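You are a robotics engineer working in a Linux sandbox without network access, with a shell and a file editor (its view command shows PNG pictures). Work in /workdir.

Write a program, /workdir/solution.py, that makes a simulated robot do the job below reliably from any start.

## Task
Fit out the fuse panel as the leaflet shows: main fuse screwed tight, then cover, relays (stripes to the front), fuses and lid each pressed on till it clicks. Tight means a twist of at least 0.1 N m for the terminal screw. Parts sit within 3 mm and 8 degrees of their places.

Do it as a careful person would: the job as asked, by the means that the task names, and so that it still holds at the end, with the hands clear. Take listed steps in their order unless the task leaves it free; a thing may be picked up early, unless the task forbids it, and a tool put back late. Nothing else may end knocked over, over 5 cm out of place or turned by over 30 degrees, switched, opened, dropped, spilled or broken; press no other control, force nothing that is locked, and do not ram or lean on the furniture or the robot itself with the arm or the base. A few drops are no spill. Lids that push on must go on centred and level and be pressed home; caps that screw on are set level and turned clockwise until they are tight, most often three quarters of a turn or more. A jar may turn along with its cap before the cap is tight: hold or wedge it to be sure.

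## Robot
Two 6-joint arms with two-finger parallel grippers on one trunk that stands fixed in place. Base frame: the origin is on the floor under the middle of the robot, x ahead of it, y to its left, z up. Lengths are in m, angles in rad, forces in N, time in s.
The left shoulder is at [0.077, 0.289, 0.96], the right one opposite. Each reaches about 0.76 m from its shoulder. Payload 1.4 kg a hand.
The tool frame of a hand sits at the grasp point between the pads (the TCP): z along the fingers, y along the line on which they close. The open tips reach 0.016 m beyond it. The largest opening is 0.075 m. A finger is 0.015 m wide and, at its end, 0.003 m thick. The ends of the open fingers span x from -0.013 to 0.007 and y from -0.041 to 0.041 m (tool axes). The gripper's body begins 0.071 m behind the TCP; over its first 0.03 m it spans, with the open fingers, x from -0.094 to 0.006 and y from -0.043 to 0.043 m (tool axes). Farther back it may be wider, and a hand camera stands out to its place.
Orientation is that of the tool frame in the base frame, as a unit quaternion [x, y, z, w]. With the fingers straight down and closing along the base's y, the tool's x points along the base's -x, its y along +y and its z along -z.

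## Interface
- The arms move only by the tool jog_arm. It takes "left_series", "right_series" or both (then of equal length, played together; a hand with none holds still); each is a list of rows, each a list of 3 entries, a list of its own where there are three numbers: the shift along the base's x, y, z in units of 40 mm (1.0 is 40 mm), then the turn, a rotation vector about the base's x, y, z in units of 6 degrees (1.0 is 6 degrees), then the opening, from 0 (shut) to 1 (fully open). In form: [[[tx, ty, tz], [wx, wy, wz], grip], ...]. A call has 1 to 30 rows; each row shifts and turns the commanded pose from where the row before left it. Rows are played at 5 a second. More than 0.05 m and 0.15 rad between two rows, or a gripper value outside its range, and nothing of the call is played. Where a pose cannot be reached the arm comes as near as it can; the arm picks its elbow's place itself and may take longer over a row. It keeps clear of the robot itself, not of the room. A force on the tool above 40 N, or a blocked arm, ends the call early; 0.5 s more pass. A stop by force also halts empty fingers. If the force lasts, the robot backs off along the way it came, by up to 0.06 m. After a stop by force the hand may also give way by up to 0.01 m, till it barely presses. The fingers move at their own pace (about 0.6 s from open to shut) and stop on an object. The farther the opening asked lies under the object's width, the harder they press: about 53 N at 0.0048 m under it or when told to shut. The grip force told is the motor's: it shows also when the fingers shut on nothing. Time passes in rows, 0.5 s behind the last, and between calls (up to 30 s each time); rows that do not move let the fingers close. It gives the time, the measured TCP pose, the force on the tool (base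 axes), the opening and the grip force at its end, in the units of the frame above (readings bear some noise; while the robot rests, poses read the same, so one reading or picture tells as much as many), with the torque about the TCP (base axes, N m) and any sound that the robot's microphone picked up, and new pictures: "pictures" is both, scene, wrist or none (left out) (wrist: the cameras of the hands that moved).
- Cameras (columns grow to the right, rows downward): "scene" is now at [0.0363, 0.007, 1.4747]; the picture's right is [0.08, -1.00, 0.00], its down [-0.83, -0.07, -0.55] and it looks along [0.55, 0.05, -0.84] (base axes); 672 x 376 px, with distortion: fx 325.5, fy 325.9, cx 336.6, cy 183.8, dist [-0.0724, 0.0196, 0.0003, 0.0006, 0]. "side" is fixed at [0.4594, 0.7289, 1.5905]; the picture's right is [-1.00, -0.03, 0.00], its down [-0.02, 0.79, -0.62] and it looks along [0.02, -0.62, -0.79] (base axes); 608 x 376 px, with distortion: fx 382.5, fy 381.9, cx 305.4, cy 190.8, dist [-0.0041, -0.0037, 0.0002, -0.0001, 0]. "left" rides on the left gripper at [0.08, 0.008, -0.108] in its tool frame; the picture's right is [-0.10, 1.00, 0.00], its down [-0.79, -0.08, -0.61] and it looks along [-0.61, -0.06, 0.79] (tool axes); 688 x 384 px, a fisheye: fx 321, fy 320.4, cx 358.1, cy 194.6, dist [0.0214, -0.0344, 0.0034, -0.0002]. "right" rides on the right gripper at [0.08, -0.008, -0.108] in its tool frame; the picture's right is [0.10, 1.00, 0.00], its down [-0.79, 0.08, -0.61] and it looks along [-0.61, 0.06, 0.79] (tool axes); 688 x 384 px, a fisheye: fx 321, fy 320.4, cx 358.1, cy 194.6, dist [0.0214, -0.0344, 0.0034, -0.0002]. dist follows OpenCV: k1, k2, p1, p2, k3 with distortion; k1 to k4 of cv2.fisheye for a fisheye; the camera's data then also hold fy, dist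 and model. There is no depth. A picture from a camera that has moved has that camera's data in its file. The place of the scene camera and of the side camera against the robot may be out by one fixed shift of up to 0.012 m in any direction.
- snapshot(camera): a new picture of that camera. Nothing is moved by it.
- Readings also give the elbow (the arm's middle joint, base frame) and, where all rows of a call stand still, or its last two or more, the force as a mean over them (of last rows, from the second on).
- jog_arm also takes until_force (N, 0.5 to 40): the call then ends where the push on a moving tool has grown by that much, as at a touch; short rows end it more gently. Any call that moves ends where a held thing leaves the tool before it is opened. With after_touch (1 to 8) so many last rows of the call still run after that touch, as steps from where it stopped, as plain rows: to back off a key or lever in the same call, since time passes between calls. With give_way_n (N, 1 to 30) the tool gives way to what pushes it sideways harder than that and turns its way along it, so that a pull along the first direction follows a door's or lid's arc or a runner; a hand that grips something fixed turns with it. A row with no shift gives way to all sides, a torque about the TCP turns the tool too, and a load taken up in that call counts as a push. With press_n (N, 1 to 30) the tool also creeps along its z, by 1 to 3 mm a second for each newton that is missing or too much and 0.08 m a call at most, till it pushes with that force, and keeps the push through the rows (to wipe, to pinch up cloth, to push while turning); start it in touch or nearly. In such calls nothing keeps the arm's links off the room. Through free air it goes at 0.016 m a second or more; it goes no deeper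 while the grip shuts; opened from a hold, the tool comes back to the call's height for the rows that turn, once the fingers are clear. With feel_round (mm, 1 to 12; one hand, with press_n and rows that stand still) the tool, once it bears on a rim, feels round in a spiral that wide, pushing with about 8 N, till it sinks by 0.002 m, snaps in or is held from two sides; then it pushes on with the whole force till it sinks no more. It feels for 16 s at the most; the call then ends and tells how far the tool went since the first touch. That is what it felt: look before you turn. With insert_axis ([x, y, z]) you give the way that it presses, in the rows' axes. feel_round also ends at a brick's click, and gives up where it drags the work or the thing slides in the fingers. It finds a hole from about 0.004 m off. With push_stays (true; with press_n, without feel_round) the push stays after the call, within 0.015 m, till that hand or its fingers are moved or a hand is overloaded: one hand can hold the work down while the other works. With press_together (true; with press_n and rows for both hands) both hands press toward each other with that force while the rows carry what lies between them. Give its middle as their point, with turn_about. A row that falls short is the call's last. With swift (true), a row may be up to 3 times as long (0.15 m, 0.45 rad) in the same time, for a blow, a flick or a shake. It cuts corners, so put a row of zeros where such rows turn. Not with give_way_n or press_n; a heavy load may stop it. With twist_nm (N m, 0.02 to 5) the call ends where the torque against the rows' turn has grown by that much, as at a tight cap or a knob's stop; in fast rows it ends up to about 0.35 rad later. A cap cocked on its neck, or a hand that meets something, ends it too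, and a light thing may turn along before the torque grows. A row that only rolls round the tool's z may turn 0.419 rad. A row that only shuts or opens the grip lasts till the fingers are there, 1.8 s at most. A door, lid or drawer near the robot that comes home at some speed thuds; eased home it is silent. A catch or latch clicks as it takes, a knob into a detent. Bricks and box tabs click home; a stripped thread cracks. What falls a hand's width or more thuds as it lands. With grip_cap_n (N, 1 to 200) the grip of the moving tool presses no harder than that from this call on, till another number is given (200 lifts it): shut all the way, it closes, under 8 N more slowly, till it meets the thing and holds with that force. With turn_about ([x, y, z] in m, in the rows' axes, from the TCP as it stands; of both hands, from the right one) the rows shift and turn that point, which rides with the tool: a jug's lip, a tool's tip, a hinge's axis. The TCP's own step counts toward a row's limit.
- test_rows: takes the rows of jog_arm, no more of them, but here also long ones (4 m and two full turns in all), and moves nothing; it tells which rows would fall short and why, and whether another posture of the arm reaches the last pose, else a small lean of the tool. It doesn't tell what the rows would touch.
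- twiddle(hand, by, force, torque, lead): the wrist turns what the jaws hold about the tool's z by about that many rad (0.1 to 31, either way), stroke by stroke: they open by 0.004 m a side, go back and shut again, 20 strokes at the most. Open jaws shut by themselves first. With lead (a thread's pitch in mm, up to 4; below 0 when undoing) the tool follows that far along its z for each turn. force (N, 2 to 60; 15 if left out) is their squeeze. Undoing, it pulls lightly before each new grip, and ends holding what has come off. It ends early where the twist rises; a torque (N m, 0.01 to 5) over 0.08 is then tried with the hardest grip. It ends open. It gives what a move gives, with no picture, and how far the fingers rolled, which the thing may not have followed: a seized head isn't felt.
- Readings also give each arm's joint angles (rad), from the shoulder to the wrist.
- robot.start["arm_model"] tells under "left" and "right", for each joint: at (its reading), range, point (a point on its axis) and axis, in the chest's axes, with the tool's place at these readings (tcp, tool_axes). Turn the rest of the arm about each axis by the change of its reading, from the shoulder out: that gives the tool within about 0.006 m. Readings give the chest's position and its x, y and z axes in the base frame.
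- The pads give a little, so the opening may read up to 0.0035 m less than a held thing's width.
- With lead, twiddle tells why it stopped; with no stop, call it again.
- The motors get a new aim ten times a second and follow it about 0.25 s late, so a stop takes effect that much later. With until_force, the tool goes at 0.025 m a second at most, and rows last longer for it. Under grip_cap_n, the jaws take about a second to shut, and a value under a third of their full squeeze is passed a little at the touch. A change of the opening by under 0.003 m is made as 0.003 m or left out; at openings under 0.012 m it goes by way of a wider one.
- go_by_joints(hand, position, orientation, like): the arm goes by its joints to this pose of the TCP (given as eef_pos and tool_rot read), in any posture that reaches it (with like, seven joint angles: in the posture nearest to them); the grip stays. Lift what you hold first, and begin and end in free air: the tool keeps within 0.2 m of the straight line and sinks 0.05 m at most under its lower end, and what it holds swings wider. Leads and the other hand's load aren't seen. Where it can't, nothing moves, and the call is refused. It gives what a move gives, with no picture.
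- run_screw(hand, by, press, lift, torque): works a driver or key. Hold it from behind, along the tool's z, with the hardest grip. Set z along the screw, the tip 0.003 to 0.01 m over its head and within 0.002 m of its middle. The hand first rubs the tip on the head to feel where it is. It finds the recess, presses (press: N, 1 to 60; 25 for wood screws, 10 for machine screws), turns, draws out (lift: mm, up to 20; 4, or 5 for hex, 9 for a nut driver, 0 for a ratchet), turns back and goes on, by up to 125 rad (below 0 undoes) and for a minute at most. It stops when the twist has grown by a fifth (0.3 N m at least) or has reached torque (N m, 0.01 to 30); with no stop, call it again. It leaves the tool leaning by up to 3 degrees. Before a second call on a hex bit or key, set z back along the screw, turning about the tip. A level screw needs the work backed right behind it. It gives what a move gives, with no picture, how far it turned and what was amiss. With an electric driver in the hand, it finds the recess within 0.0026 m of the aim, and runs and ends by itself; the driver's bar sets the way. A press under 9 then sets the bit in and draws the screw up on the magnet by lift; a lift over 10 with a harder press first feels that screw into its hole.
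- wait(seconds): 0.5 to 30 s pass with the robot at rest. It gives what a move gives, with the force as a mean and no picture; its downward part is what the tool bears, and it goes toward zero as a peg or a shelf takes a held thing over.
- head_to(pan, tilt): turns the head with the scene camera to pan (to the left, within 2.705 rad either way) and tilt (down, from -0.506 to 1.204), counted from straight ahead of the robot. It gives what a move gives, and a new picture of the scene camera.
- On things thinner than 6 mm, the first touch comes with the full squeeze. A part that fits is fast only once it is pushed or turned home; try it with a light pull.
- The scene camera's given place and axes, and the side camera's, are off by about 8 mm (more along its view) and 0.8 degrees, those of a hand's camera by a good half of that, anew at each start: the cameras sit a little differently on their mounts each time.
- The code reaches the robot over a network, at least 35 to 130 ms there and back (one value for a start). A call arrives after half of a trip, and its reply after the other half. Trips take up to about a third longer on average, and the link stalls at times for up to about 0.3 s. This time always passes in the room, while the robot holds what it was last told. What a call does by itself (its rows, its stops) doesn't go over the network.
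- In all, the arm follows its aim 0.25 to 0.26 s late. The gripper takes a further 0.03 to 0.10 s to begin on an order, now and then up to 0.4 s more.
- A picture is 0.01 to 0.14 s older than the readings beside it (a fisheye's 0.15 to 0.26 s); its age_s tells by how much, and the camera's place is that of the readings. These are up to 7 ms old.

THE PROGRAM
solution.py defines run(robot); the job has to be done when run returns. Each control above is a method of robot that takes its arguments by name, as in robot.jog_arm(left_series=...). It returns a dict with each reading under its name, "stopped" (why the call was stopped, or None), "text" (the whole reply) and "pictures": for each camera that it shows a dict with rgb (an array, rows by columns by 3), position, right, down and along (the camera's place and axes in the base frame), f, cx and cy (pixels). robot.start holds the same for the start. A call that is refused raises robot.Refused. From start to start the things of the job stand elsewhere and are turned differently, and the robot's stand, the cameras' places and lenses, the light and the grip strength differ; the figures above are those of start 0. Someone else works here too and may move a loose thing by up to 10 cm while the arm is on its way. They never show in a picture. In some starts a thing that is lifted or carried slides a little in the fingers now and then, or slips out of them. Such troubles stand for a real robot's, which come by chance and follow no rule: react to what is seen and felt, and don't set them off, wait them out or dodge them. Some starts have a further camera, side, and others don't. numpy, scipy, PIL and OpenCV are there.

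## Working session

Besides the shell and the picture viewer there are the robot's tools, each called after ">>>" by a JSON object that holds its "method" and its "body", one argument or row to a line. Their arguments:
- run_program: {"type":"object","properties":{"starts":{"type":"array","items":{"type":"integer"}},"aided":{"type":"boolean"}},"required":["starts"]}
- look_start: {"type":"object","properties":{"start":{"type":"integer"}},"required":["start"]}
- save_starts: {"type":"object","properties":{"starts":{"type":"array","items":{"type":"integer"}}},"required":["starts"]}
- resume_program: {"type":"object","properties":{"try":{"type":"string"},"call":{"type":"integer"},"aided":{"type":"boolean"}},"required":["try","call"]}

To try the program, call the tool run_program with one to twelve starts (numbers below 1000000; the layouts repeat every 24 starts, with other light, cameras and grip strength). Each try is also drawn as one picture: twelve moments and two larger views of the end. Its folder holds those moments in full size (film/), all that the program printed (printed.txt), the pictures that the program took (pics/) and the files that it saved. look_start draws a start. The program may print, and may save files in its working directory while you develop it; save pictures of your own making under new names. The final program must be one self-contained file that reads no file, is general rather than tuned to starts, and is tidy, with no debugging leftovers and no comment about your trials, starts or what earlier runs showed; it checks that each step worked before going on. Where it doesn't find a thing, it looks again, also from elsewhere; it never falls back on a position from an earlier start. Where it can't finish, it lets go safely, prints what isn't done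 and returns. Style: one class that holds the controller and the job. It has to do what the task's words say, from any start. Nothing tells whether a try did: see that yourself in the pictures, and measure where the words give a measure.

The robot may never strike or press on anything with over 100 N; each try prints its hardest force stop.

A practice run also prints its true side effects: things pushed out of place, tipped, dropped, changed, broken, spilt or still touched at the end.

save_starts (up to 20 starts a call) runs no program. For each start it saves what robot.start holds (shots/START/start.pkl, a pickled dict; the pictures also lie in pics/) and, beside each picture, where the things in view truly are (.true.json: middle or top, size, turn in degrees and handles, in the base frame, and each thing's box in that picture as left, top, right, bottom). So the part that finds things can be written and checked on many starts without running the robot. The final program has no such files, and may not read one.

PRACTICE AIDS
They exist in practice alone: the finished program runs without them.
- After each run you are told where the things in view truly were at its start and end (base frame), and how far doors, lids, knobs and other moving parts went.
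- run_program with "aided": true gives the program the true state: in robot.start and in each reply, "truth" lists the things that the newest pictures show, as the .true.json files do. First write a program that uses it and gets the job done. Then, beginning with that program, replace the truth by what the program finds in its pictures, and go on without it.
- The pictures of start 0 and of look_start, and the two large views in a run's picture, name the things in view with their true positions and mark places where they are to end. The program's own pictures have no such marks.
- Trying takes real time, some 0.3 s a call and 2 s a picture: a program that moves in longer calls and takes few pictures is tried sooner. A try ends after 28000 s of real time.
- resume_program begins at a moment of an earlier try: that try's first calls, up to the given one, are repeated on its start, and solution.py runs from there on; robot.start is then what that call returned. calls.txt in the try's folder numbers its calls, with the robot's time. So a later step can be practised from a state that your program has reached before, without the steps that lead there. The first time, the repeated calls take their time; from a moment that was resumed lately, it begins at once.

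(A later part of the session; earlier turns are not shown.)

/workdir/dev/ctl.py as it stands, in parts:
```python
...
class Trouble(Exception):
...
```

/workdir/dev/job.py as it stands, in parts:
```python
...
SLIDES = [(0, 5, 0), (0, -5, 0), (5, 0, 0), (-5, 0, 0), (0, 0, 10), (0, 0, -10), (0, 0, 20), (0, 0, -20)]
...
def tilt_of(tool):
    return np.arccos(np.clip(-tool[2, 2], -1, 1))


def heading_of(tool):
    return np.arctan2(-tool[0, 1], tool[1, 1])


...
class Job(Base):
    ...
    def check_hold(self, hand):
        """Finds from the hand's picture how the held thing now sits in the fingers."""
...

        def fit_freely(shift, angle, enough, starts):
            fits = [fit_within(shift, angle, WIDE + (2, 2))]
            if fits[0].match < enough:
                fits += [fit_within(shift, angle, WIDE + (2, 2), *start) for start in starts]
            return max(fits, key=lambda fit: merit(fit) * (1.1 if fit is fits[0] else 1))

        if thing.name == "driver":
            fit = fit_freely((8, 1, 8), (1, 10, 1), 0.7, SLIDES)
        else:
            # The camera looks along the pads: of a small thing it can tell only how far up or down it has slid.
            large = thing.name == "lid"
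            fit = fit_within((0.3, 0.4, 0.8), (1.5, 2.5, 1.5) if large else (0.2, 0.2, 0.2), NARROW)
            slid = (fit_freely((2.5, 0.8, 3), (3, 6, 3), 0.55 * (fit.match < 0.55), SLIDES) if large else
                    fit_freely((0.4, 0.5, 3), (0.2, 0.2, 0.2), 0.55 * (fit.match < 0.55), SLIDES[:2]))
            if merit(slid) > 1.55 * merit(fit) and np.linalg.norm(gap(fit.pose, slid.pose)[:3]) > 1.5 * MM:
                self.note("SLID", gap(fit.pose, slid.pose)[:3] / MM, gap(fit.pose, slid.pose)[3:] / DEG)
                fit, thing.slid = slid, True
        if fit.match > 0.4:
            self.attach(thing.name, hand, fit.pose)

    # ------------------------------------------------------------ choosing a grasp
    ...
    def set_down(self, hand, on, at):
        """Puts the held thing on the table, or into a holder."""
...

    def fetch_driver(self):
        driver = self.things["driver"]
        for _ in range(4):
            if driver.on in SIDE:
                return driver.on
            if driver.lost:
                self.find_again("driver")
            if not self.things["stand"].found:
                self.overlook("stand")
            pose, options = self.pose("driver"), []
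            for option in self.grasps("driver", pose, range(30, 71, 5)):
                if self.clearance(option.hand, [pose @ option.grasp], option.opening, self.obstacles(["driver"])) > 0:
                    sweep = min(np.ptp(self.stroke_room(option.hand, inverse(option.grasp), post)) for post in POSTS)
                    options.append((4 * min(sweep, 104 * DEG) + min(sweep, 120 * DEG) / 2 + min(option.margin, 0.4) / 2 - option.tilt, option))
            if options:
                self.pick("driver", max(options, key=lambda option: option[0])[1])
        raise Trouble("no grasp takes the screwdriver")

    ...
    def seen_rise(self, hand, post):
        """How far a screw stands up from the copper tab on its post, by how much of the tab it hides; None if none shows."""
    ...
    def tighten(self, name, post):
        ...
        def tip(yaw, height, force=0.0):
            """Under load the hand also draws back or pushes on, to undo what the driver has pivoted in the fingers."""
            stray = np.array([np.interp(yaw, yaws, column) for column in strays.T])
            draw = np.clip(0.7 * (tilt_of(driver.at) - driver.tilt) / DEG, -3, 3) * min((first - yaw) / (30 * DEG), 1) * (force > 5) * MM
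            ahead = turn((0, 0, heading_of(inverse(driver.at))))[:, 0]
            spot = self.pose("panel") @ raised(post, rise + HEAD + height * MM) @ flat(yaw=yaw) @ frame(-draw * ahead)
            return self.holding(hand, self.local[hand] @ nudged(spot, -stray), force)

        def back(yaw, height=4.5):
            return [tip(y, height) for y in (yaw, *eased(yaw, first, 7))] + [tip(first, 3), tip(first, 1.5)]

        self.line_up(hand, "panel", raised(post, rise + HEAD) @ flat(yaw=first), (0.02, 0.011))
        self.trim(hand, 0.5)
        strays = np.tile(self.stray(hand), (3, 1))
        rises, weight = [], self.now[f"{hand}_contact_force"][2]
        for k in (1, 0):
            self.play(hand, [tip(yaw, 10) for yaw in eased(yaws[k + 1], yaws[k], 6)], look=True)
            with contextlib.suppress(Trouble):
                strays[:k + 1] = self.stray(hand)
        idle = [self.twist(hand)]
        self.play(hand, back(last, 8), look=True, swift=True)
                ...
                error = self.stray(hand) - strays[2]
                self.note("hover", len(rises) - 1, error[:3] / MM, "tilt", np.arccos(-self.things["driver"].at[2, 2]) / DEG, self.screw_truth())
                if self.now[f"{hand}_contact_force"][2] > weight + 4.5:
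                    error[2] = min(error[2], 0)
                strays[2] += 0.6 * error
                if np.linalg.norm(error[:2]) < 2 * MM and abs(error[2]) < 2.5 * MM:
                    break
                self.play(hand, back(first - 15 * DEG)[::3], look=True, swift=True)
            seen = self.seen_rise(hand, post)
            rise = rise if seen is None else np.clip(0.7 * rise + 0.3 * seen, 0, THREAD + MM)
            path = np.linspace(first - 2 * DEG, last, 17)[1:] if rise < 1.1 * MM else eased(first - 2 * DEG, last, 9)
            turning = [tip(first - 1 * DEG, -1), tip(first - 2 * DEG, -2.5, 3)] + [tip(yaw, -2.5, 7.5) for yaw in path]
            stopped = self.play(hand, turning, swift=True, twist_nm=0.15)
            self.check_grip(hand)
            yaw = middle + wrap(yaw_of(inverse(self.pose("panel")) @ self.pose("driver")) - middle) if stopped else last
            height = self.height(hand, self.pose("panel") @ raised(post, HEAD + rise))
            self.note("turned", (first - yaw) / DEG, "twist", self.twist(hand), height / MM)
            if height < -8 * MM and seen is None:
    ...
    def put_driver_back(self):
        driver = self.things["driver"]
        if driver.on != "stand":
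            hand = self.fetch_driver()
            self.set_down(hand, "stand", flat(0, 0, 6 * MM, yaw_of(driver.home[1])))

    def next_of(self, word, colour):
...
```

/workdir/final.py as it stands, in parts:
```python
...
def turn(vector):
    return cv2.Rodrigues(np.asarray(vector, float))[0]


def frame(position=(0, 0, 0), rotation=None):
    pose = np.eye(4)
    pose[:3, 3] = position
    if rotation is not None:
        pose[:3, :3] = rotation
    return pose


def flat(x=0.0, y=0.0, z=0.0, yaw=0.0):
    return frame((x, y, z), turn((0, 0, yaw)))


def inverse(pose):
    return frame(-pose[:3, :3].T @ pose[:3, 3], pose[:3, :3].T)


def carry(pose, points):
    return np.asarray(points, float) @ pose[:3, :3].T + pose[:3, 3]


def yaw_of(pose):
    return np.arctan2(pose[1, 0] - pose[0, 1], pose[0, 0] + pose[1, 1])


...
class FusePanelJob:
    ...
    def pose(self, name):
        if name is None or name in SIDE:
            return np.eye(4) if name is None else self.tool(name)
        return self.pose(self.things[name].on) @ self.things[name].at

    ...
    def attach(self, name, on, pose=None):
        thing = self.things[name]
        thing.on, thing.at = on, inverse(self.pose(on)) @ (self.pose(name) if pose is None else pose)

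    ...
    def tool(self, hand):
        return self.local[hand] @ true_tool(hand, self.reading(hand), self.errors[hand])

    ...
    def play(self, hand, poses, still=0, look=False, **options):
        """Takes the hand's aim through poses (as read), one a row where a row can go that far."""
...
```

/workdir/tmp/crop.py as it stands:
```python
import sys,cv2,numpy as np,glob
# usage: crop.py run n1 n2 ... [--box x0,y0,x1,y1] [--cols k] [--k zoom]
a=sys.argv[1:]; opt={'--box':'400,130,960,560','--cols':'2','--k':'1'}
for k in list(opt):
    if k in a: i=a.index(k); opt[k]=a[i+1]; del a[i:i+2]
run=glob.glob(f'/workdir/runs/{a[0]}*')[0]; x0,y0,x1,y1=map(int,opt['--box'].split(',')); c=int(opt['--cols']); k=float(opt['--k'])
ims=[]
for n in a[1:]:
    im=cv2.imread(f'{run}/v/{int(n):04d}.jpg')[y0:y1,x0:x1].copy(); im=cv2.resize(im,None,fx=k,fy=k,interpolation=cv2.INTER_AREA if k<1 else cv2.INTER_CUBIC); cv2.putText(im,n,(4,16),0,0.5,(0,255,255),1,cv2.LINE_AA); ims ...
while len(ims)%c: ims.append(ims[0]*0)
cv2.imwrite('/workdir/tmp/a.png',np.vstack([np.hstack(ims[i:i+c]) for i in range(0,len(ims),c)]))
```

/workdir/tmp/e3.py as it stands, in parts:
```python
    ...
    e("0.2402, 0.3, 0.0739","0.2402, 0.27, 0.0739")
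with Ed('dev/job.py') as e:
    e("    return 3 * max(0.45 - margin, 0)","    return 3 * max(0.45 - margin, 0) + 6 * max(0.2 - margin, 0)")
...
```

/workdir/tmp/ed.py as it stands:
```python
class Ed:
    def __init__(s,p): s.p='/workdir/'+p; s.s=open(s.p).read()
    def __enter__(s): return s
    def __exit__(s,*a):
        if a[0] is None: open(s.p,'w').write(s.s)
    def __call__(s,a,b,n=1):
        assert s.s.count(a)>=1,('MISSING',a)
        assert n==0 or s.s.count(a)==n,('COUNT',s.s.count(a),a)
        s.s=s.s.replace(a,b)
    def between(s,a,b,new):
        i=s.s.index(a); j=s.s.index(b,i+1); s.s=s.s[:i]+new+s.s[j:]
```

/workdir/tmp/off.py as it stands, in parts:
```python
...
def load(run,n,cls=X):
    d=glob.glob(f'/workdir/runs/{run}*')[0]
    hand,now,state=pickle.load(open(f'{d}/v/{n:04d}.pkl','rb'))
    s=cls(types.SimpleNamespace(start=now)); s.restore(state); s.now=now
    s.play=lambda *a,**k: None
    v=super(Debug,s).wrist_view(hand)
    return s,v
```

```bash
cd /workdir; cat > tmp/creep.py <<'EOF'
import sys,glob,pickle; sys.path.insert(0,'/workdir/dev')
from job import *
np.set_printoptions(linewidth=220,suppress=True,precision=1,floatmode='fixed')
for run in sys.argv[1:]:
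    d=glob.glob(f'/workdir/runs/{run}*')[0]; print(d); k=0
    for f in sorted(glob.glob(d+'/v/*.pkl')):
        hand,now,st=pickle.load(open(f,'rb')); t=st['things'].get('driver')
        if t and t['on'] in SIDE:
            k+=1
            if k%4==0 or k<3:
                T=inverse(t['at']); # tool in driver frame
                h=heading_of(T); Rz=turn((0,0,-h))
                print(f[-8:-4],'tcp in driver',Rz@T[:3,3]*1e3,'pad',Rz@carry(T,(0,0,0.008))*1e3,'tilt %.1f'%(tilt_of(T)/DEG),'head %.0f'%(h/DEG),'open',now[hand+'_opening'])
EOF
python tmp/creep.py 055 054 053; cd /workdir; python tmp/crop.py 055_start45 60 120 160 177 190 194 --box 380,100,1000,600 --cols 3 --k 1
```

```text
/workdir/runs/055_start45
0054 tcp in driver [-1.2  0.0 72.3] pad [ 2.8  0.0 65.3] tilt 29.9 head 90 open 0.0331
0055 tcp in driver [ 5.5 -0.0 86.8] pad [ 7.7 -0.2 79.1] tilt 15.7 head 90 open 0.0331
0057 tcp in driver [ 1.2 -0.1 93.9] pad [ 5.1 -0.2 86.9] tilt 29.3 head 90 open 0.0331
0062 tcp in driver [ 1.2 -0.1 93.9] pad [ 5.2 -0.2 86.9] tilt 29.3 head 91 open 0.0331
0070 tcp in driver [ 1.0 -0.1 94.3] pad [ 5.0 -0.2 87.3] tilt 29.8 head 91 open 0.0331
0078 tcp in driver [ 2.0 -0.3 93.9] pad [ 6.0 -0.3 87.0] tilt 30.0 head 91 open 0.0331
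0086 tcp in driver [ 2.3 -0.2 94.2] pad [ 6.4 -0.3 87.3] tilt 30.6 head 91 open 0.033
0094 tcp in driver [ 2.6 -0.3 94.7] pad [ 6.7 -0.3 87.8] tilt 30.9 head 91 open 0.033
0102 tcp in driver [ 3.0 -0.2 94.8] pad [ 7.3 -0.2 88.0] tilt 31.9 head 91 open 0.033
0110 tcp in driver [ 3.6 -0.2 94.6] pad [ 7.9 -0.2 87.8] tilt 32.4 head 91 open 0.033
0123 tcp in driver [ 3.7 -0.1 94.6] pad [ 8.0 -0.1 87.8] tilt 32.6 head 91 open 0.033
0129 tcp in driver [ 3.9 -0.3 94.7] pad [ 8.2 -0.3 88.0] tilt 32.9 head 91 open 0.033
0137 tcp in driver [ 4.7 -0.1 94.4] pad [ 9.1 -0.2 87.7] tilt 33.4 head 91 open 0.033
0145 tcp in driver [ 4.4 -0.2 94.9] pad [ 8.8 -0.2 88.2] tilt 33.8 head 91 open 0.033
0153 tcp in driver [ 4.8 -0.2 95.0] pad [ 9.3 -0.2 88.4] tilt 34.8 head 91 open 0.033
0161 tcp in driver [ 4.4 -0.3 95.6] pad [ 9.1 -0.3 89.2] tilt 35.8 head 91 open 0.033
0169 tcp in driver [ 4.3 -0.2 96.1] pad [ 9.2 -0.3 89.7] tilt 37.0 head 91 open 0.0329
0177 tcp in driver [ 4.6 -0.1 96.2] pad [ 9.6 -0.2 90.0] tilt 38.5 head 91 open 0.0326
0188 tcp in driver [ 5.0 -0.1 96.3] pad [10.0 -0.2 90.1] tilt 38.8 head 91 open 0.0322
/workdir/runs/054_start62
0056 tcp in driver [ 0.6  0.0 72.9] pad [ 5.7  0.0 66.7] tilt 39.9 head -0 open 0.0302
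0057 tcp in driver [ 2.3  0.1 72.1] pad [ 7.4  0.1 65.9] tilt 39.6 head -0 open 0.0302
0059 tcp in driver [ 2.1  0.1 72.2] pad [ 7.2  0.1 66.0] tilt 39.7 head -0 open 0.0302
0064 tcp in driver [ 2.5  0.2 72.1] pad [ 7.6  0.2 66.0] tilt 39.8 head -0 open 0.0302
0071 tcp in driver [ 2.8  0.1 72.1] pad [ 7.9  0.2 66.0] tilt 40.4 head -1 open 0.0302
0079 tcp in driver [ 3.2  0.1 72.2] pad [ 8.5  0.2 66.1] tilt 40.8 head -1 open 0.0302
0087 tcp in driver [ 3.6  0.2 72.2] pad [ 8.9  0.2 66.2] tilt 41.1 head -1 open 0.0302
0094 tcp in driver [ 3.9  0.2 72.3] pad [ 9.2  0.2 66.3] tilt 41.4 head -1 open 0.0302
0102 tcp in driver [ 3.9  0.2 72.5] pad [ 9.3  0.3 66.5] tilt 42.0 head -1 open 0.0302
0110 tcp in driver [ 4.1  0.2 72.6] pad [ 9.5  0.3 66.7] tilt 42.7 head -1 open 0.0302
0119 tcp in driver [ 3.8  0.2 72.7] pad [ 9.2  0.2 66.8] tilt 43.0 head -2 open 0.0302
0125 tcp in driver [ 4.1  0.2 72.8] pad [ 9.6  0.2 67.0] tilt 43.2 head -2 open 0.0302
0133 tcp in driver [ 4.3  0.1 73.0] pad [ 9.8  0.2 67.2] tilt 43.9 head -2 open 0.0302
0141 tcp in driver [ 4.7  0.1 73.2] pad [10.3  0.2 67.5] tilt 44.1 head -2 open 0.0302
0149 tcp in driver [ 5.1  0.1 73.4] pad [10.7  0.2 67.7] tilt 44.4 head -2 open 0.0302
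0157 tcp in driver [ 5.6  0.1 73.6] pad [11.2  0.2 67.9] tilt 44.5 head -3 open 0.0302
0165 tcp in driver [ 5.9  0.1 73.8] pad [11.5  0.2 68.1] tilt 44.5 head -3 open 0.0302
0179 tcp in driver [ 5.5  0.0 74.0] pad [11.2  0.1 68.4] tilt 44.8 head -3 open 0.0302
/workdir/runs/053_start51
0115 tcp in driver [-0.5  0.0 71.9] pad [ 3.5  0.0 65.0] tilt 30.1 head -0 open 0.0331
0116 tcp in driver [ 7.1  0.3 67.2] pad [10.6  0.2 59.9] tilt 25.4 head -0 open 0.0331
0118 tcp in driver [ 6.7  0.3 67.5] pad [10.2  0.2 60.3] tilt 25.7 head -0 open 0.0331
0122 tcp in driver [ 6.4  0.3 67.9] pad [ 9.9  0.2 60.7] tilt 26.0 head -0 open 0.0331
0128 tcp in driver [ 6.0  0.4 68.3] pad [10.4  0.3 61.7] tilt 34.0 head -0 open 0.0331
0133 tcp in driver [ 3.3 -0.0 69.5] pad [ 8.7 -0.0 63.6] tilt 42.3 head -0 open 0.0331
0138 tcp in driver [ 7.9  0.5 68.0] pad [13.5  0.4 62.3] tilt 44.5 head -1 open 0.0331
0146 tcp in driver [ 3.7 -0.1 69.3] pad [ 9.7 -0.1 64.1] tilt 49.3 head -0 open 0.0331
0154 tcp in driver [ 3.6 -0.0 69.5] pad [ 9.9 -0.0 64.4] tilt 51.0 head -0 open 0.0331
0162 tcp in driver [ 4.5 -0.0 69.6] pad [10.8 -0.0 64.6] tilt 51.6 head -0 open 0.0331
0170 tcp in driver [ 5.0 -0.0 69.0] pad [11.2 -0.0 64.0] tilt 51.0 head -0 open 0.0328
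0178 tcp in driver [ 5.5 -0.0 69.1] pad [11.7 -0.0 64.1] tilt 50.5 head -0 open 0.0328
0188 tcp in driver [ 3.9 -0.1 69.6] pad [10.2 -0.1 64.6] tilt 51.5 head 0 open 0.0328
0199 tcp in driver [ 3.8 -0.1 69.7] pad [ 9.9 -0.1 64.5] tilt 49.8 head 0 open 0.0328
0212 tcp in driver [ 3.9 -0.1 69.9] pad [10.0 -0.1 64.7] tilt 49.8 head 0 open 0.0328
0216 tcp in driver [ 3.4 -0.1 70.0] pad [ 9.6 -0.1 64.9] tilt 50.1 head 0 open 0.0328
0224 tcp in driver [ 4.8 -0.0 68.3] pad [10.6 -0.0 62.8] tilt 46.4 head 0 open 0.0328
0232 tcp in driver [ 5.6  0.1 68.4] pad [11.4  0.0 62.9] tilt 46.5 head 0 open 0.0328
0240 tcp in driver [ 5.7  0.0 68.6] pad [11.6  0.0 63.2] tilt 47.0 head 0 open 0.0328
0248 tcp in driver [ 5.7 -0.0 68.9] pad [11.6 -0.0 63.5] tilt 47.6 head 0 open 0.0328
0256 tcp in driver [ 5.8 -0.1 69.1] pad [11.8 -0.1 63.8] tilt 48.4 head 0 open 0.0328
0265 tcp in driver [ 5.8 -0.0 69.3] pad [11.9 -0.0 64.1] tilt 49.3 head 1 open 0.0328[ WARN:0@0.024] global loadsave.cpp:275 findDecoder imread_('/workdir/runs/055_start45/v/0120.jpg'): can't open/read file: check file path/integrity
Traceback (most recent call last):
  File "/workdir/tmp/crop.py", line 9, in <module>
    im=cv2.imread(f'{run}/v/{int(n):04d}.jpg')[y0:y1,x0:x1].copy(); im=cv2.resize(im,None,fx=k,fy=k,interpolation=cv2.INTER_AREA if k<1 else cv2.INTER_CUBIC); cv2.putText(im,n,(4,16),0,0.5,(0,255,255),1,cv2.LINE_AA); ims.append(im)
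       ~~~~~~~~~~~~~~~~~~~~~~~~~~~~~~~~~~~~~~~^^^^^^^^^^^^^
TypeError: 'NoneType' object is not subscriptable
```

View /workdir/tmp/a.png

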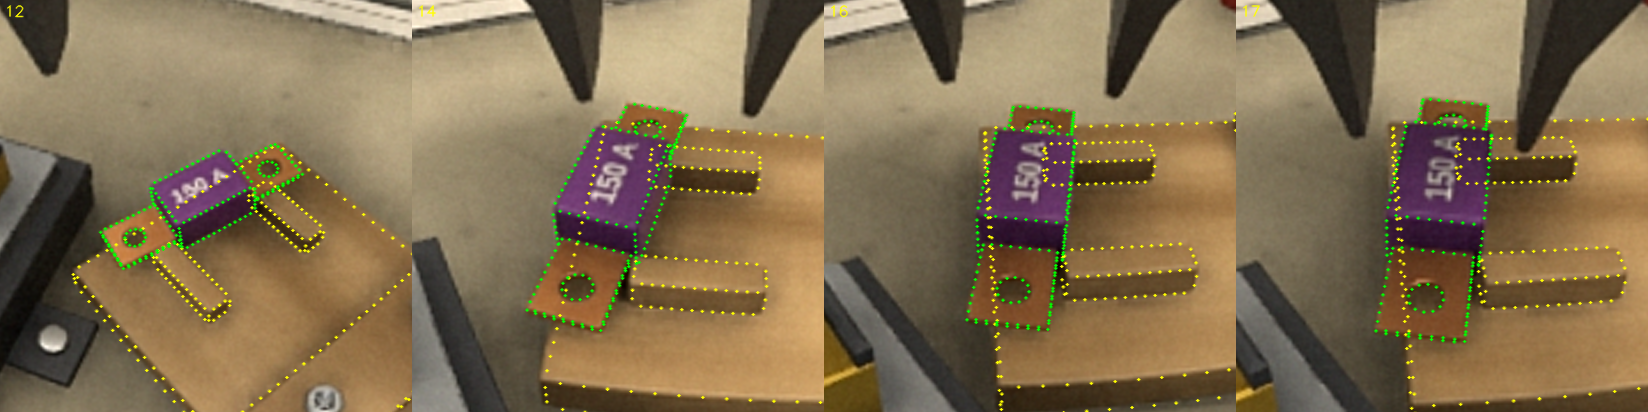

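```bash
cd /workdir; ls runs/055_start45/v/*.jpg | sed 's/.*\///;s/.jpg//' | tr '\n' ' ' | cut -c1-700; echo; awk -F'[][]' '$2>=48 && $2<=60' runs/055_start45/dbg.txt | cut -c1-200; python tmp/crop.py 055_start45 51 54 55 57 177 194 --box 380,60,1000,600 --cols 3 --k 0.9
```

```text
0008 0009 0010 0011 0012 0013 0014 0018 0019 0020 0023 0024 0025 0026 0029 0030 0031 0035 0036 0037 0038 0041 0042 0043 0047 0048 0049 0050 0054 0055 0056 0057 0058 0059 0060 0062 0064 0066 0068 0070 0072 0074 0076 0078 0080 0082 0084 0086 0088 0090 0092 0094 0096 0098 0100 0102 0104 0106 0108 0110 0112 0121 0122 0123 0124 0125 0127 0129 0131 0133 0135 0137 0139 0141 0143 0145 0147 0149 0151 0153 0155 0157 0159 0161 0163 0165 0167 0169 0171 0173 0175 0177 0183 0184 0186 0188 0190 0192 0194 0200 0201 0202 0205 0206 0207 0210 0211 0212 0215 0216 0217 

[48] locate stand 0.57 99 [ 4.80  6.66 -0.86] [ 0.04 -0.05 11.71]
[48]    shift 5.72
[48] fit driver 0.86 101 [ -0.08   0.42  -0.33  -0.71  -1.10 -19.28]
[48] fit driver 0.64 77 [-0.39  1.10 -0.98 -0.43  0.16 18.13]
[48] fit driver 0.59 68 [ 0.71  0.93 -1.17 -0.80  0.41  2.34]
[48] fit driver 0.60 69 [ 1.24  0.44  0.14 -0.10  0.58 -8.70]
[48] fit driver 0.57 67 [ 0.83  0.70  0.44  0.74  0.76 21.43]
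[48] fit driver 0.85 100 [ 0.35 -0.31 -0.31  0.40  1.19 10.51]
[48] pick driver right tilt 30.00 heading -61.58 margin 0.84
[48] travel room 26.85 lift 0.0150
[49] locate stand 0.78 142 [-0.03 -2.16 -0.46] [ 0.16 -0.08  0.84]
[49]    shift 2.90
[50] locate stand 0.63 98 [-0.82  1.57  0.38] [ 0.04 -0.11 -0.36]
[50]    shift 1.84
[52] shut t 123.00 tip [ -60.02 -424.12   34.49] F [-0.32 -0.18  1.61] M [ 0.05  0.06 -0.02] open 33.00 51.80
[52] hold driver [1.42 0.30 0.02] [0.07 0.14 0.01]
[53] strokes 128.00 from 71.21
[53] travel room 20.39 lift 0.0150
[54] locate panel 0.83 393 [-1.14  1.70  0.43] [0.02 0.05 0.13]
[54]    shift 1.92
[54] fit driver 0.32 56 [  0.37 -10.29   2.81   3.14  -0.06   0.04]
[54] fit driver 0.29 42 [  0.60 -13.12   6.16  -1.73  -0.32  -0.01]
[54] fit driver 0.42 68 [  0.55 -14.98  -1.02  -3.31  -0.61   0.01]
[54] fit driver 0.28 46 [  0.58 -13.16   4.58   0.96   0.03   0.08]
[54] fit driver 0.33 55 [  0.31 -10.84   0.87   0.83  -0.02   0.02]
[54] fit driver 0.26 47 [  0.69 -13.78   5.89   3.23  -0.14   0.04]
[54] fit driver 0.30 45 [ 0.99  3.57  5.89 11.25 -0.66 -0.03]
[54] fit driver 0.35 53 [  0.49 -26.51   5.40 -11.89   0.01  -0.08]
[54] fit driver 0.29 48 [-0.27 14.41  8.27 19.95  0.38  0.17]
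[54] off seat [  4.64 -17.12  19.94] [-3.18 -0.64 -0.20] F [-0.50 -0.80 -0.80] 130.90
[55] locate panel 0.84 342 [-1.95  1.63 -1.26] [-0.07  0.12  0.24]
[55]    shift 2.55
[55] fit driver 0.35 57 [-0.09  0.36 -0.26  0.01 -0.01 -0.02]
[55] fit driver 0.34 58 [ 0.17 -1.04  2.62  2.85  0.28  0.14]
[55] fit driver 0.43 68 [-0.10 -0.13 -7.14 -3.82  0.12  0.05]
[55] fit driver 0.34 58 [ 0.17 -1.01  2.62  2.87  0.28  0.13]
[55] fit driver 0.35 56 [ 0.05 -0.83 -0.84 -1.27 -0.07  0.00]
[55] fit driver 0.42 65 [  1.39 -14.40   5.41 -10.98  -0.91   0.29]
[55] fit driver 0.39 66 [-0.68  7.40 -3.60  3.58  0.39 -0.06]
[55] fit driver 0.37 57 [  1.95 -19.94  11.24 -12.92  -0.93   0.40]
[55] fit driver 0.46 70 [ -2.60  30.41 -10.46  17.53   1.86   0.15]
[55] off seat [ 2.21 22.90  7.12] [16.76  0.95 -0.79] F [-0.20 -3.70 14.50] 133.30
[55] locate panel 0.85 343 [-1.42  1.24 -1.26] [-0.10  0.07  0.20]
[55]    shift 2.11
[55] fit driver 0.66 108 [  0.92 -14.93  -4.09 -11.57  -0.63  -0.20]
[55] fit driver 0.46 71 [-0.21  0.64 -0.37  0.16  0.14  0.02]
[55] fit driver 0.83 138 [  1.10 -17.54  -4.17 -13.43  -0.78  -0.23]
[55] fit driver 0.60 96 [ 0.48 -9.40 -3.67 -7.69 -0.31 -0.07]
[55] fit driver 0.83 138 [  1.10 -17.53  -4.17 -13.43  -0.78  -0.23]
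[55] fit driver 0.83 138 [  1.10 -17.53  -4.18 -13.43  -0.78  -0.23]
[55] fit driver 0.48 75 [-0.20  0.70 -0.87 -0.09  0.17  0.07]
[55] fit driver 0.47 77 [  1.53 -23.97   5.62 -18.94  -1.10  -0.06]
[55] fit driver 0.35 43 [ 0.11 11.23 -4.83  8.47 -0.08  0.13]
[56] locate panel 0.89 382 [-0.43  0.02  0.29] [-0.09  0.10  0.15]
[56]    shift 0.49
[56] fit driver 0.83 138 [-0.01 -0.32  0.01 -0.25 -0.00 -0.07]
[57] locate panel 0.80 97 [-0.74  0.56 -0.47] [-0.02  0.12  0.13]
[57]    shift 0.85
[57] fit driver 0.84 138 [ 0.03 -0.02 -0.13 -0.12 -0.03 -0.19]
[58] locate panel 0.91 322 [ 1.01 -1.08 -0.15] [-0.17 -0.05 -0.14]
[58]    shift 1.05
[58] fit driver 0.83 137 [ 0.01 -0.03  0.10  0.07  0.03 -0.13]
[58] hover 0 [-2.84  9.92 -6.68] tilt 29.37 []
[59] locate panel 0.88 345 [ 1.15 -1.07 -0.05] [-0.15 -0.05 -0.14]
[59]    shift 1.16
[59] fit driver 0.83 137 [-0.01  0.12 -0.00  0.07 -0.01 -0.09]
[59] hover 0 [-0.19  4.63 -2.63] tilt 29.30 []
[60] locate panel 0.87 345 [ 0.71 -1.36  0.03] [-0.13 -0.01 -0.02]
[60]    shift 1.32
[60] fit driver 0.83 136 [ 0.02 -0.21 -0.01 -0.12 -0.00 -0.11]
[60] hover 0 [-0.82  1.82 -0.45] tilt 29.42 []
[60] rise 6.20 0.94 [][ WARN:0@0.012] global loadsave.cpp:275 findDecoder imread_('/workdir/runs/055_start45/v/0051.jpg'): can't open/read file: check file path/integrity
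Traceback (most recent call last):
  File "/workdir/tmp/crop.py", line 9, in <module>
    im=cv2.imread(f'{run}/v/{int(n):04d}.jpg')[y0:y1,x0:x1].copy(); im=cv2.resize(im,None,fx=k,fy=k,interpolation=cv2.INTER_AREA if k<1 else cv2.INTER_CUBIC); cv2.putText(im,n,(4,16),0,0.5,(0,255,255),1,cv2.LINE_AA); ims.append(im)
       ~~~~~~~~~~~~~~~~~~~~~~~~~~~~~~~~~~~~~~~^^^^^^^^^^^^^
TypeError: 'NoneType' object is not subscriptable
```

View /workdir/tmp/a.png

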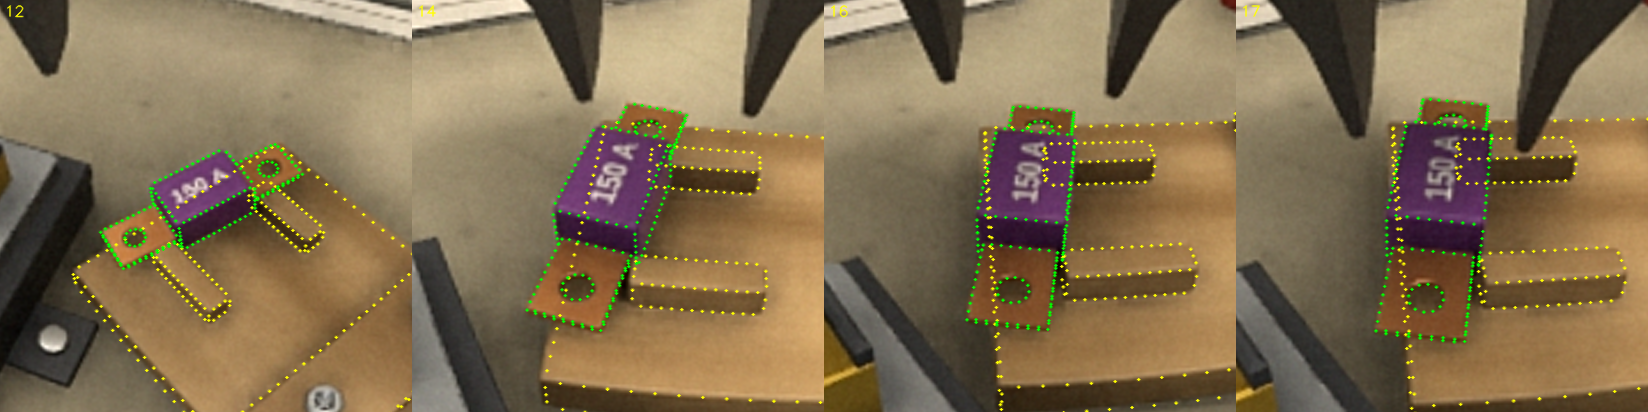

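```bash
cd /workdir; rm -f tmp/a.png; python tmp/crop.py 055_start45 50 54 55 57 177 194 --box 380,60,1000,600 --cols 3 --k 0.9
```

```text
(no output)
```

View /workdir/tmp/a.png

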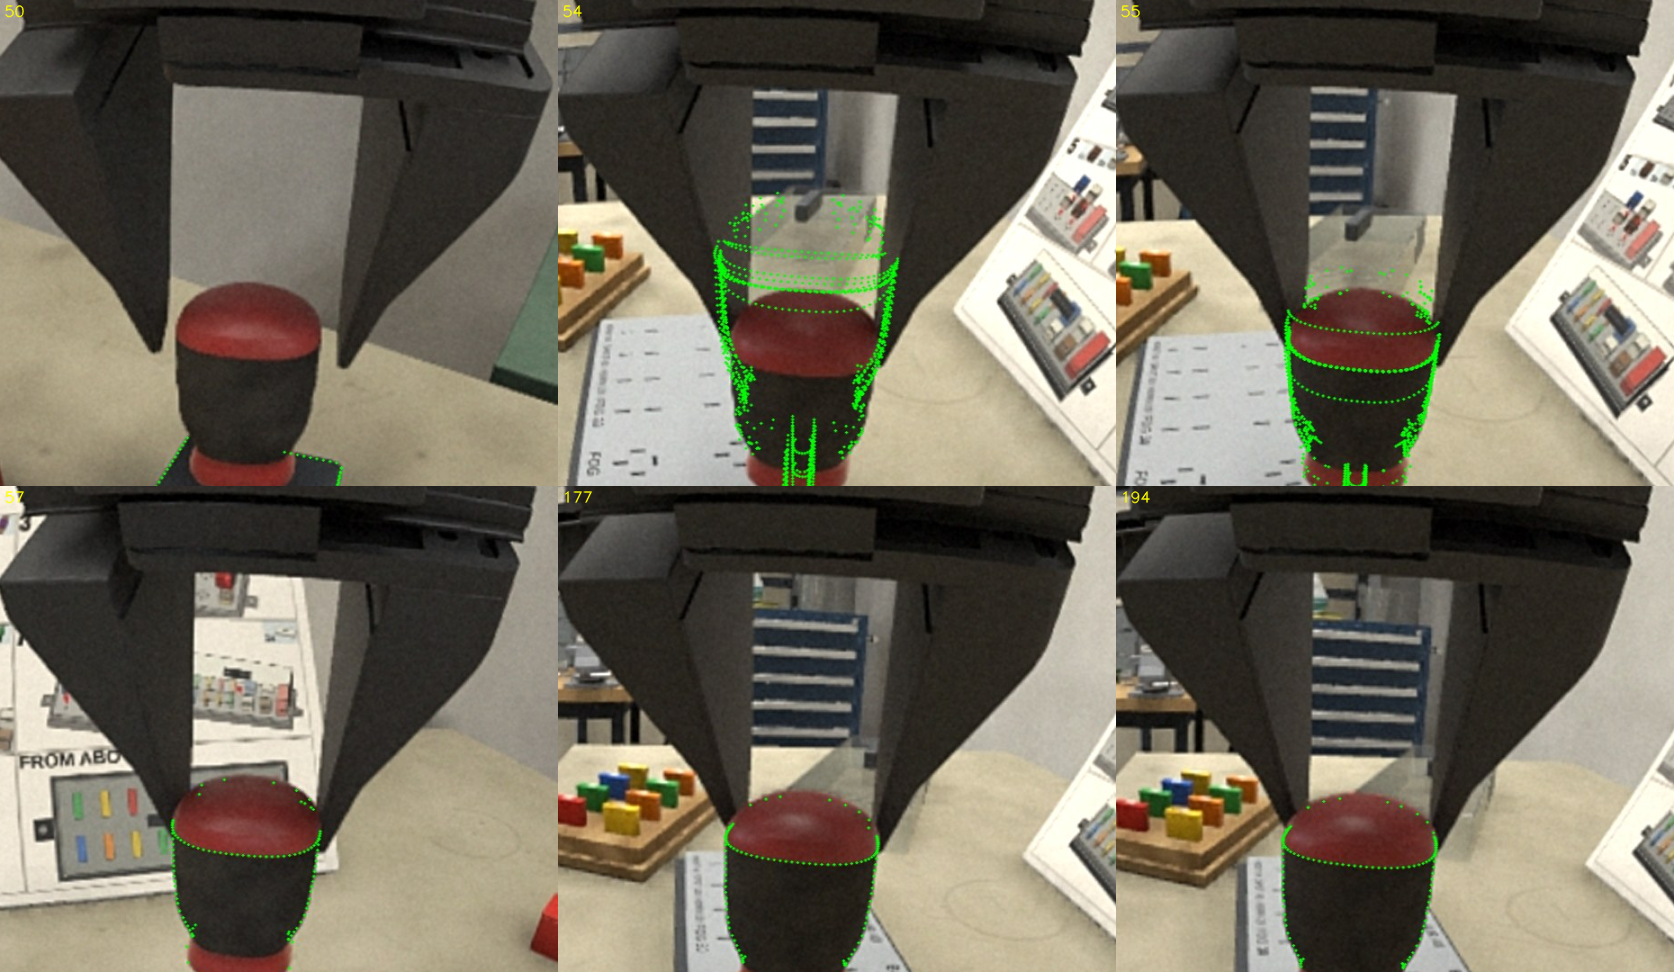

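```bash
cd /workdir; cp -r dev tmp/dev_bak_1610; cat > tmp/e1.py <<'EOF'
import sys; sys.path.insert(0,'/workdir/tmp')
from ed import Ed
with Ed('dev/job.py') as e:
    e('''            fit = fit_freely((8, 1, 8), (1, 10, 1), 0.7, SLIDES)
''','''            fit = fit_freely((8, 1, 8), (1, 10, 1), 0.7, SLIDES + [(ahead, up, 0) for ahead in (-4, 4) for up in (12, -12, -19, -26)])
''')
    e('''        if fit.match > 0.4:
            self.attach(thing.name, hand, fit.pose)
''','''        if fit.match > (0.5 if thing.name == "driver" else 0.4):
            self.attach(thing.name, hand, fit.pose)
''')
    e('''    def fetch_driver(self):
        driver = self.things["driver"]
        for _ in range(4):
            if driver.on in SIDE:
                return driver.on
''','''    def driver_well_held(self):
        """Whether enough of the handle's thick part lies between the pads, at about the angle at which it was taken."""
        driver = self.things["driver"]
        x, _, z = carry(driver.at, np.outer(np.arange(63, 90), (0, 0, MM))).T / MM
        return ((x < 6) & (z < 16) & (x > z - 22)).sum() > 12 and abs(tilt_of(driver.at) - driver.tilt) < 15 * DEG

    def fetch_driver(self):
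        driver = self.things["driver"]
        for _ in range(5):
            if driver.on in SIDE:
                self.check_hold(driver.on)
                if self.driver_well_held():
                    return driver.on
                self.put_driver_back()
''')
    e('''flat(yaw=first), (0.02, 0.011))
''','''flat(yaw=first), (0.035, 0.011))
''')
    e('''            seen = self.seen_rise(hand, post)
            rise = rise if''','''            if not self.driver_well_held():
                self.play(hand, [tip(first, height) for height in (6, 12, 18, 24)])
                raise Trouble("the screwdriver has slid in the fingers")
            seen = self.seen_rise(hand, post)
            rise = rise if''')
    e('''            hand = self.fetch_driver()
            self.set_down(hand, "stand", flat(0, 0, 6 * MM, yaw_of(driver.home[1])))
''','''            hand = driver.on if driver.on in SIDE else self.fetch_driver()
            self.set_down(hand, "stand", flat(0, 0, 6 * MM, yaw_of(driver.home[1])))
''')
EOF
python tmp/e1.py; cat tmp/off.py | head -40; cat tmp/holdc.py | head -30
```

```text
import sys,glob; sys.path.insert(0,'/workdir/dev')
from job import *
from hook import *
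import types
class X(Debug,Job):
    def note(s,*w):
        if s.verbose: print(*[fmt(x) for x in w])
    def shown(s,*a,**k): pass
def load(run,n,cls=X):
    d=glob.glob(f'/workdir/runs/{run}*')[0]
    hand,now,state=pickle.load(open(f'{d}/v/{n:04d}.pkl','rb'))
    s=cls(types.SimpleNamespace(start=now)); s.restore(state); s.now=now
    s.play=lambda *a,**k: None
    v=super(Debug,s).wrist_view(hand)
    return s,v
from off import *
L=pickle.load(open('holdset.pkl','rb'))
for run,n,name,tilt in L:
    s,v=load(run,n); s.verbose=False; s.wrist_view=lambda h:v; P=s.pose(name); th=s.things[name]; at=th.at; row=[]
    for dz in(0,4):
        th.at=inverse(s.tool(v.hand))@raised(P,dz*MM); th.slid=False; s.check_hold(v.hand); g=gap(P,s.pose(name)); row.append(f'{th.slid:d} {np.linalg.norm(g[:2])/MM:.1f} {g[2]/MM:.1f}')
    print(run,n,name,tilt,'|',' | '.join(row))
```

```bash
cd /workdir/tmp; cat > dslide.py <<'EOF'
from off import *
import time
def show(s):
    T=inverse(s.things['driver'].at); Rz=turn((0,0,-heading_of(T))); return f'{Rz@T[:3,3]*1e3} tilt {tilt_of(T)/DEG:.1f} well {s.driver_well_held()}'
s,v=load('055',54); s.verbose=False; s.wrist_view=lambda h:v; print('before',show(s)); t=time.time(); s.check_hold(v.hand); print('after',show(s),time.time()-t)
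for run,n in(('055',100),('054',102),('054',165),('053',154),('053',122)):
    s,v=load(run,n); s.verbose=False; s.wrist_view=lambda h:v; s.check_hold(v.hand); th=s.things['driver']; P=s.pose('driver'); print(run,n,show(s))
    ax=turn((0,0,heading_of(s.tool(v.hand)))); row=[]
    for a,u in((0,6),(0,12),(0,18),(0,24),(0,29),(5,10),(-5,16),(8,20),(-8,24),(8,0),(-8,0),(0,-8)):
        th.at=inverse(s.tool(v.hand))@frame(ax@np.array([a,0,u])*MM)@P; s.check_hold(v.hand); row.append(round(np.linalg.norm(gap(P,s.pose('driver'))[:3])/MM,1))
    print('   ',*row)
EOF
python dslide.py
```

```text
before [-1.22  0.00 72.27] tilt 29.9 well True
after [ 2.16 -0.13 94.17] tilt 26.2 well False 1.1673822402954102
055 100 [ 2.83 -0.24 94.88] tilt 31.7 well False
    0.1 0.1 0.2 0.3 0.4 0.0 0.2 0.1 0.5 0.1 0.1 0.1
054 102 [ 3.92  0.22 72.47] tilt 42.0 well True
    0.0 0.0 0.0 0.0 5.4 0.0 0.0 0.0 0.0 0.0 0.0 0.0
054 165 [ 5.92  0.08 73.77] tilt 44.4 well True
    0.0 0.0 0.0 0.0 5.2 0.0 0.0 0.0 0.0 0.1 0.0 0.1
053 154 [ 3.45  0.00 69.58] tilt 50.9 well False
    0.7 0.0 0.0 0.0 5.0 0.0 0.0 0.7 0.0 0.7 0.0 0.0
053 122 [ 5.74  0.28 67.93] tilt 26.7 well True
    0.1 0.1 0.2 0.5 0.7 0.0 0.3 0.1 1.0 0.2 0.1 0.1
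```

>>> {"method": "run_program", "body": {
  "starts": [32]
}}

```text
start 32: the program ran to its end; ended at 854 s after 381 calls; force stops 0; side effects: none; picture: runs/056_start32/film.png
truly, at the start (base frame, m): main fuse middle [0.532, -0.176, 0.763], turned -105.0 degrees; green fuse middle [0.378, 0.296, 0.771], turned -87.0 degrees; yellow fuse middle [0.328, 0.329, 0.771], turned -87.0 degrees; red fuse middle [0.334, 0.221, 0.771], turned -87.0 degrees; orange fuse middle [0.38, 0.26, 0.771], turned -87.0 degrees; blue fuse middle [0.33, 0.293, 0.771], turned -87.0 degrees; orange fuse middle [0.376, 0.332, 0.771], turned -87.0 degrees; yellow fuse middle [0.382, 0.224, 0.771], turned -87.0 degrees; green fuse middle [0.332, 0.257, 0.771], turned -87.0 degrees; blue relay middle [0.385, -0.249, 0.773], turned -168.0 degrees; white relay middle [0.321, -0.201, 0.773], turned -78.0 degrees; white relay middle [0.372, -0.19, 0.773], turned -78.0 degrees; brown relay middle [0.334, -0.26, 0.773], turned 12.0 degrees; terminal screw middle [0.495, -0.226, 0.76], turned -105.0 degrees; terminal cover middle [0.431, -0.353, 0.755], turned -115.0 degrees; fuse panel lid middle [0.545, 0.321, 0.772], turned -80.0 degrees
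truly, at the end (base frame, m): main fuse middle [0.465, -0.103, 0.787], turned -90.0 degrees; green fuse middle [0.489, 0.122, 0.775], turned -90.0 degrees; yellow fuse middle [0.441, 0.06, 0.775], turned -90.0 degrees; red fuse middle [0.489, 0.06, 0.775], turned -90.0 degrees; orange fuse middle [0.441, 0.091, 0.775], turned -90.0 degrees; blue fuse middle [0.441, 0.122, 0.775], turned -90.0 degrees; orange fuse middle [0.489, 0.029, 0.775], turned -90.0 degrees; yellow fuse middle [0.489, 0.091, 0.775], turned -90.0 degrees; green fuse middle [0.441, 0.029, 0.775], turned -90.0 degrees; blue relay middle [0.489, -0.014, 0.778], turned -90.0 degrees; white relay middle [0.441, -0.014, 0.778], turned -90.0 degrees; white relay middle [0.489, -0.06, 0.778], turned -90.0 degrees; brown relay middle [0.441, -0.06, 0.778], turned -90.0 degrees; terminal cover middle [0.465, -0.103, 0.785], turned -90.0 degrees; fuse panel lid middle [0.465, 0.01, 0.794], turned -90.0 degrees; stubby screwdriver middle [0.482, -0.433, 0.794], turned -79.0 degrees
The fuse panel is fitted out.
```

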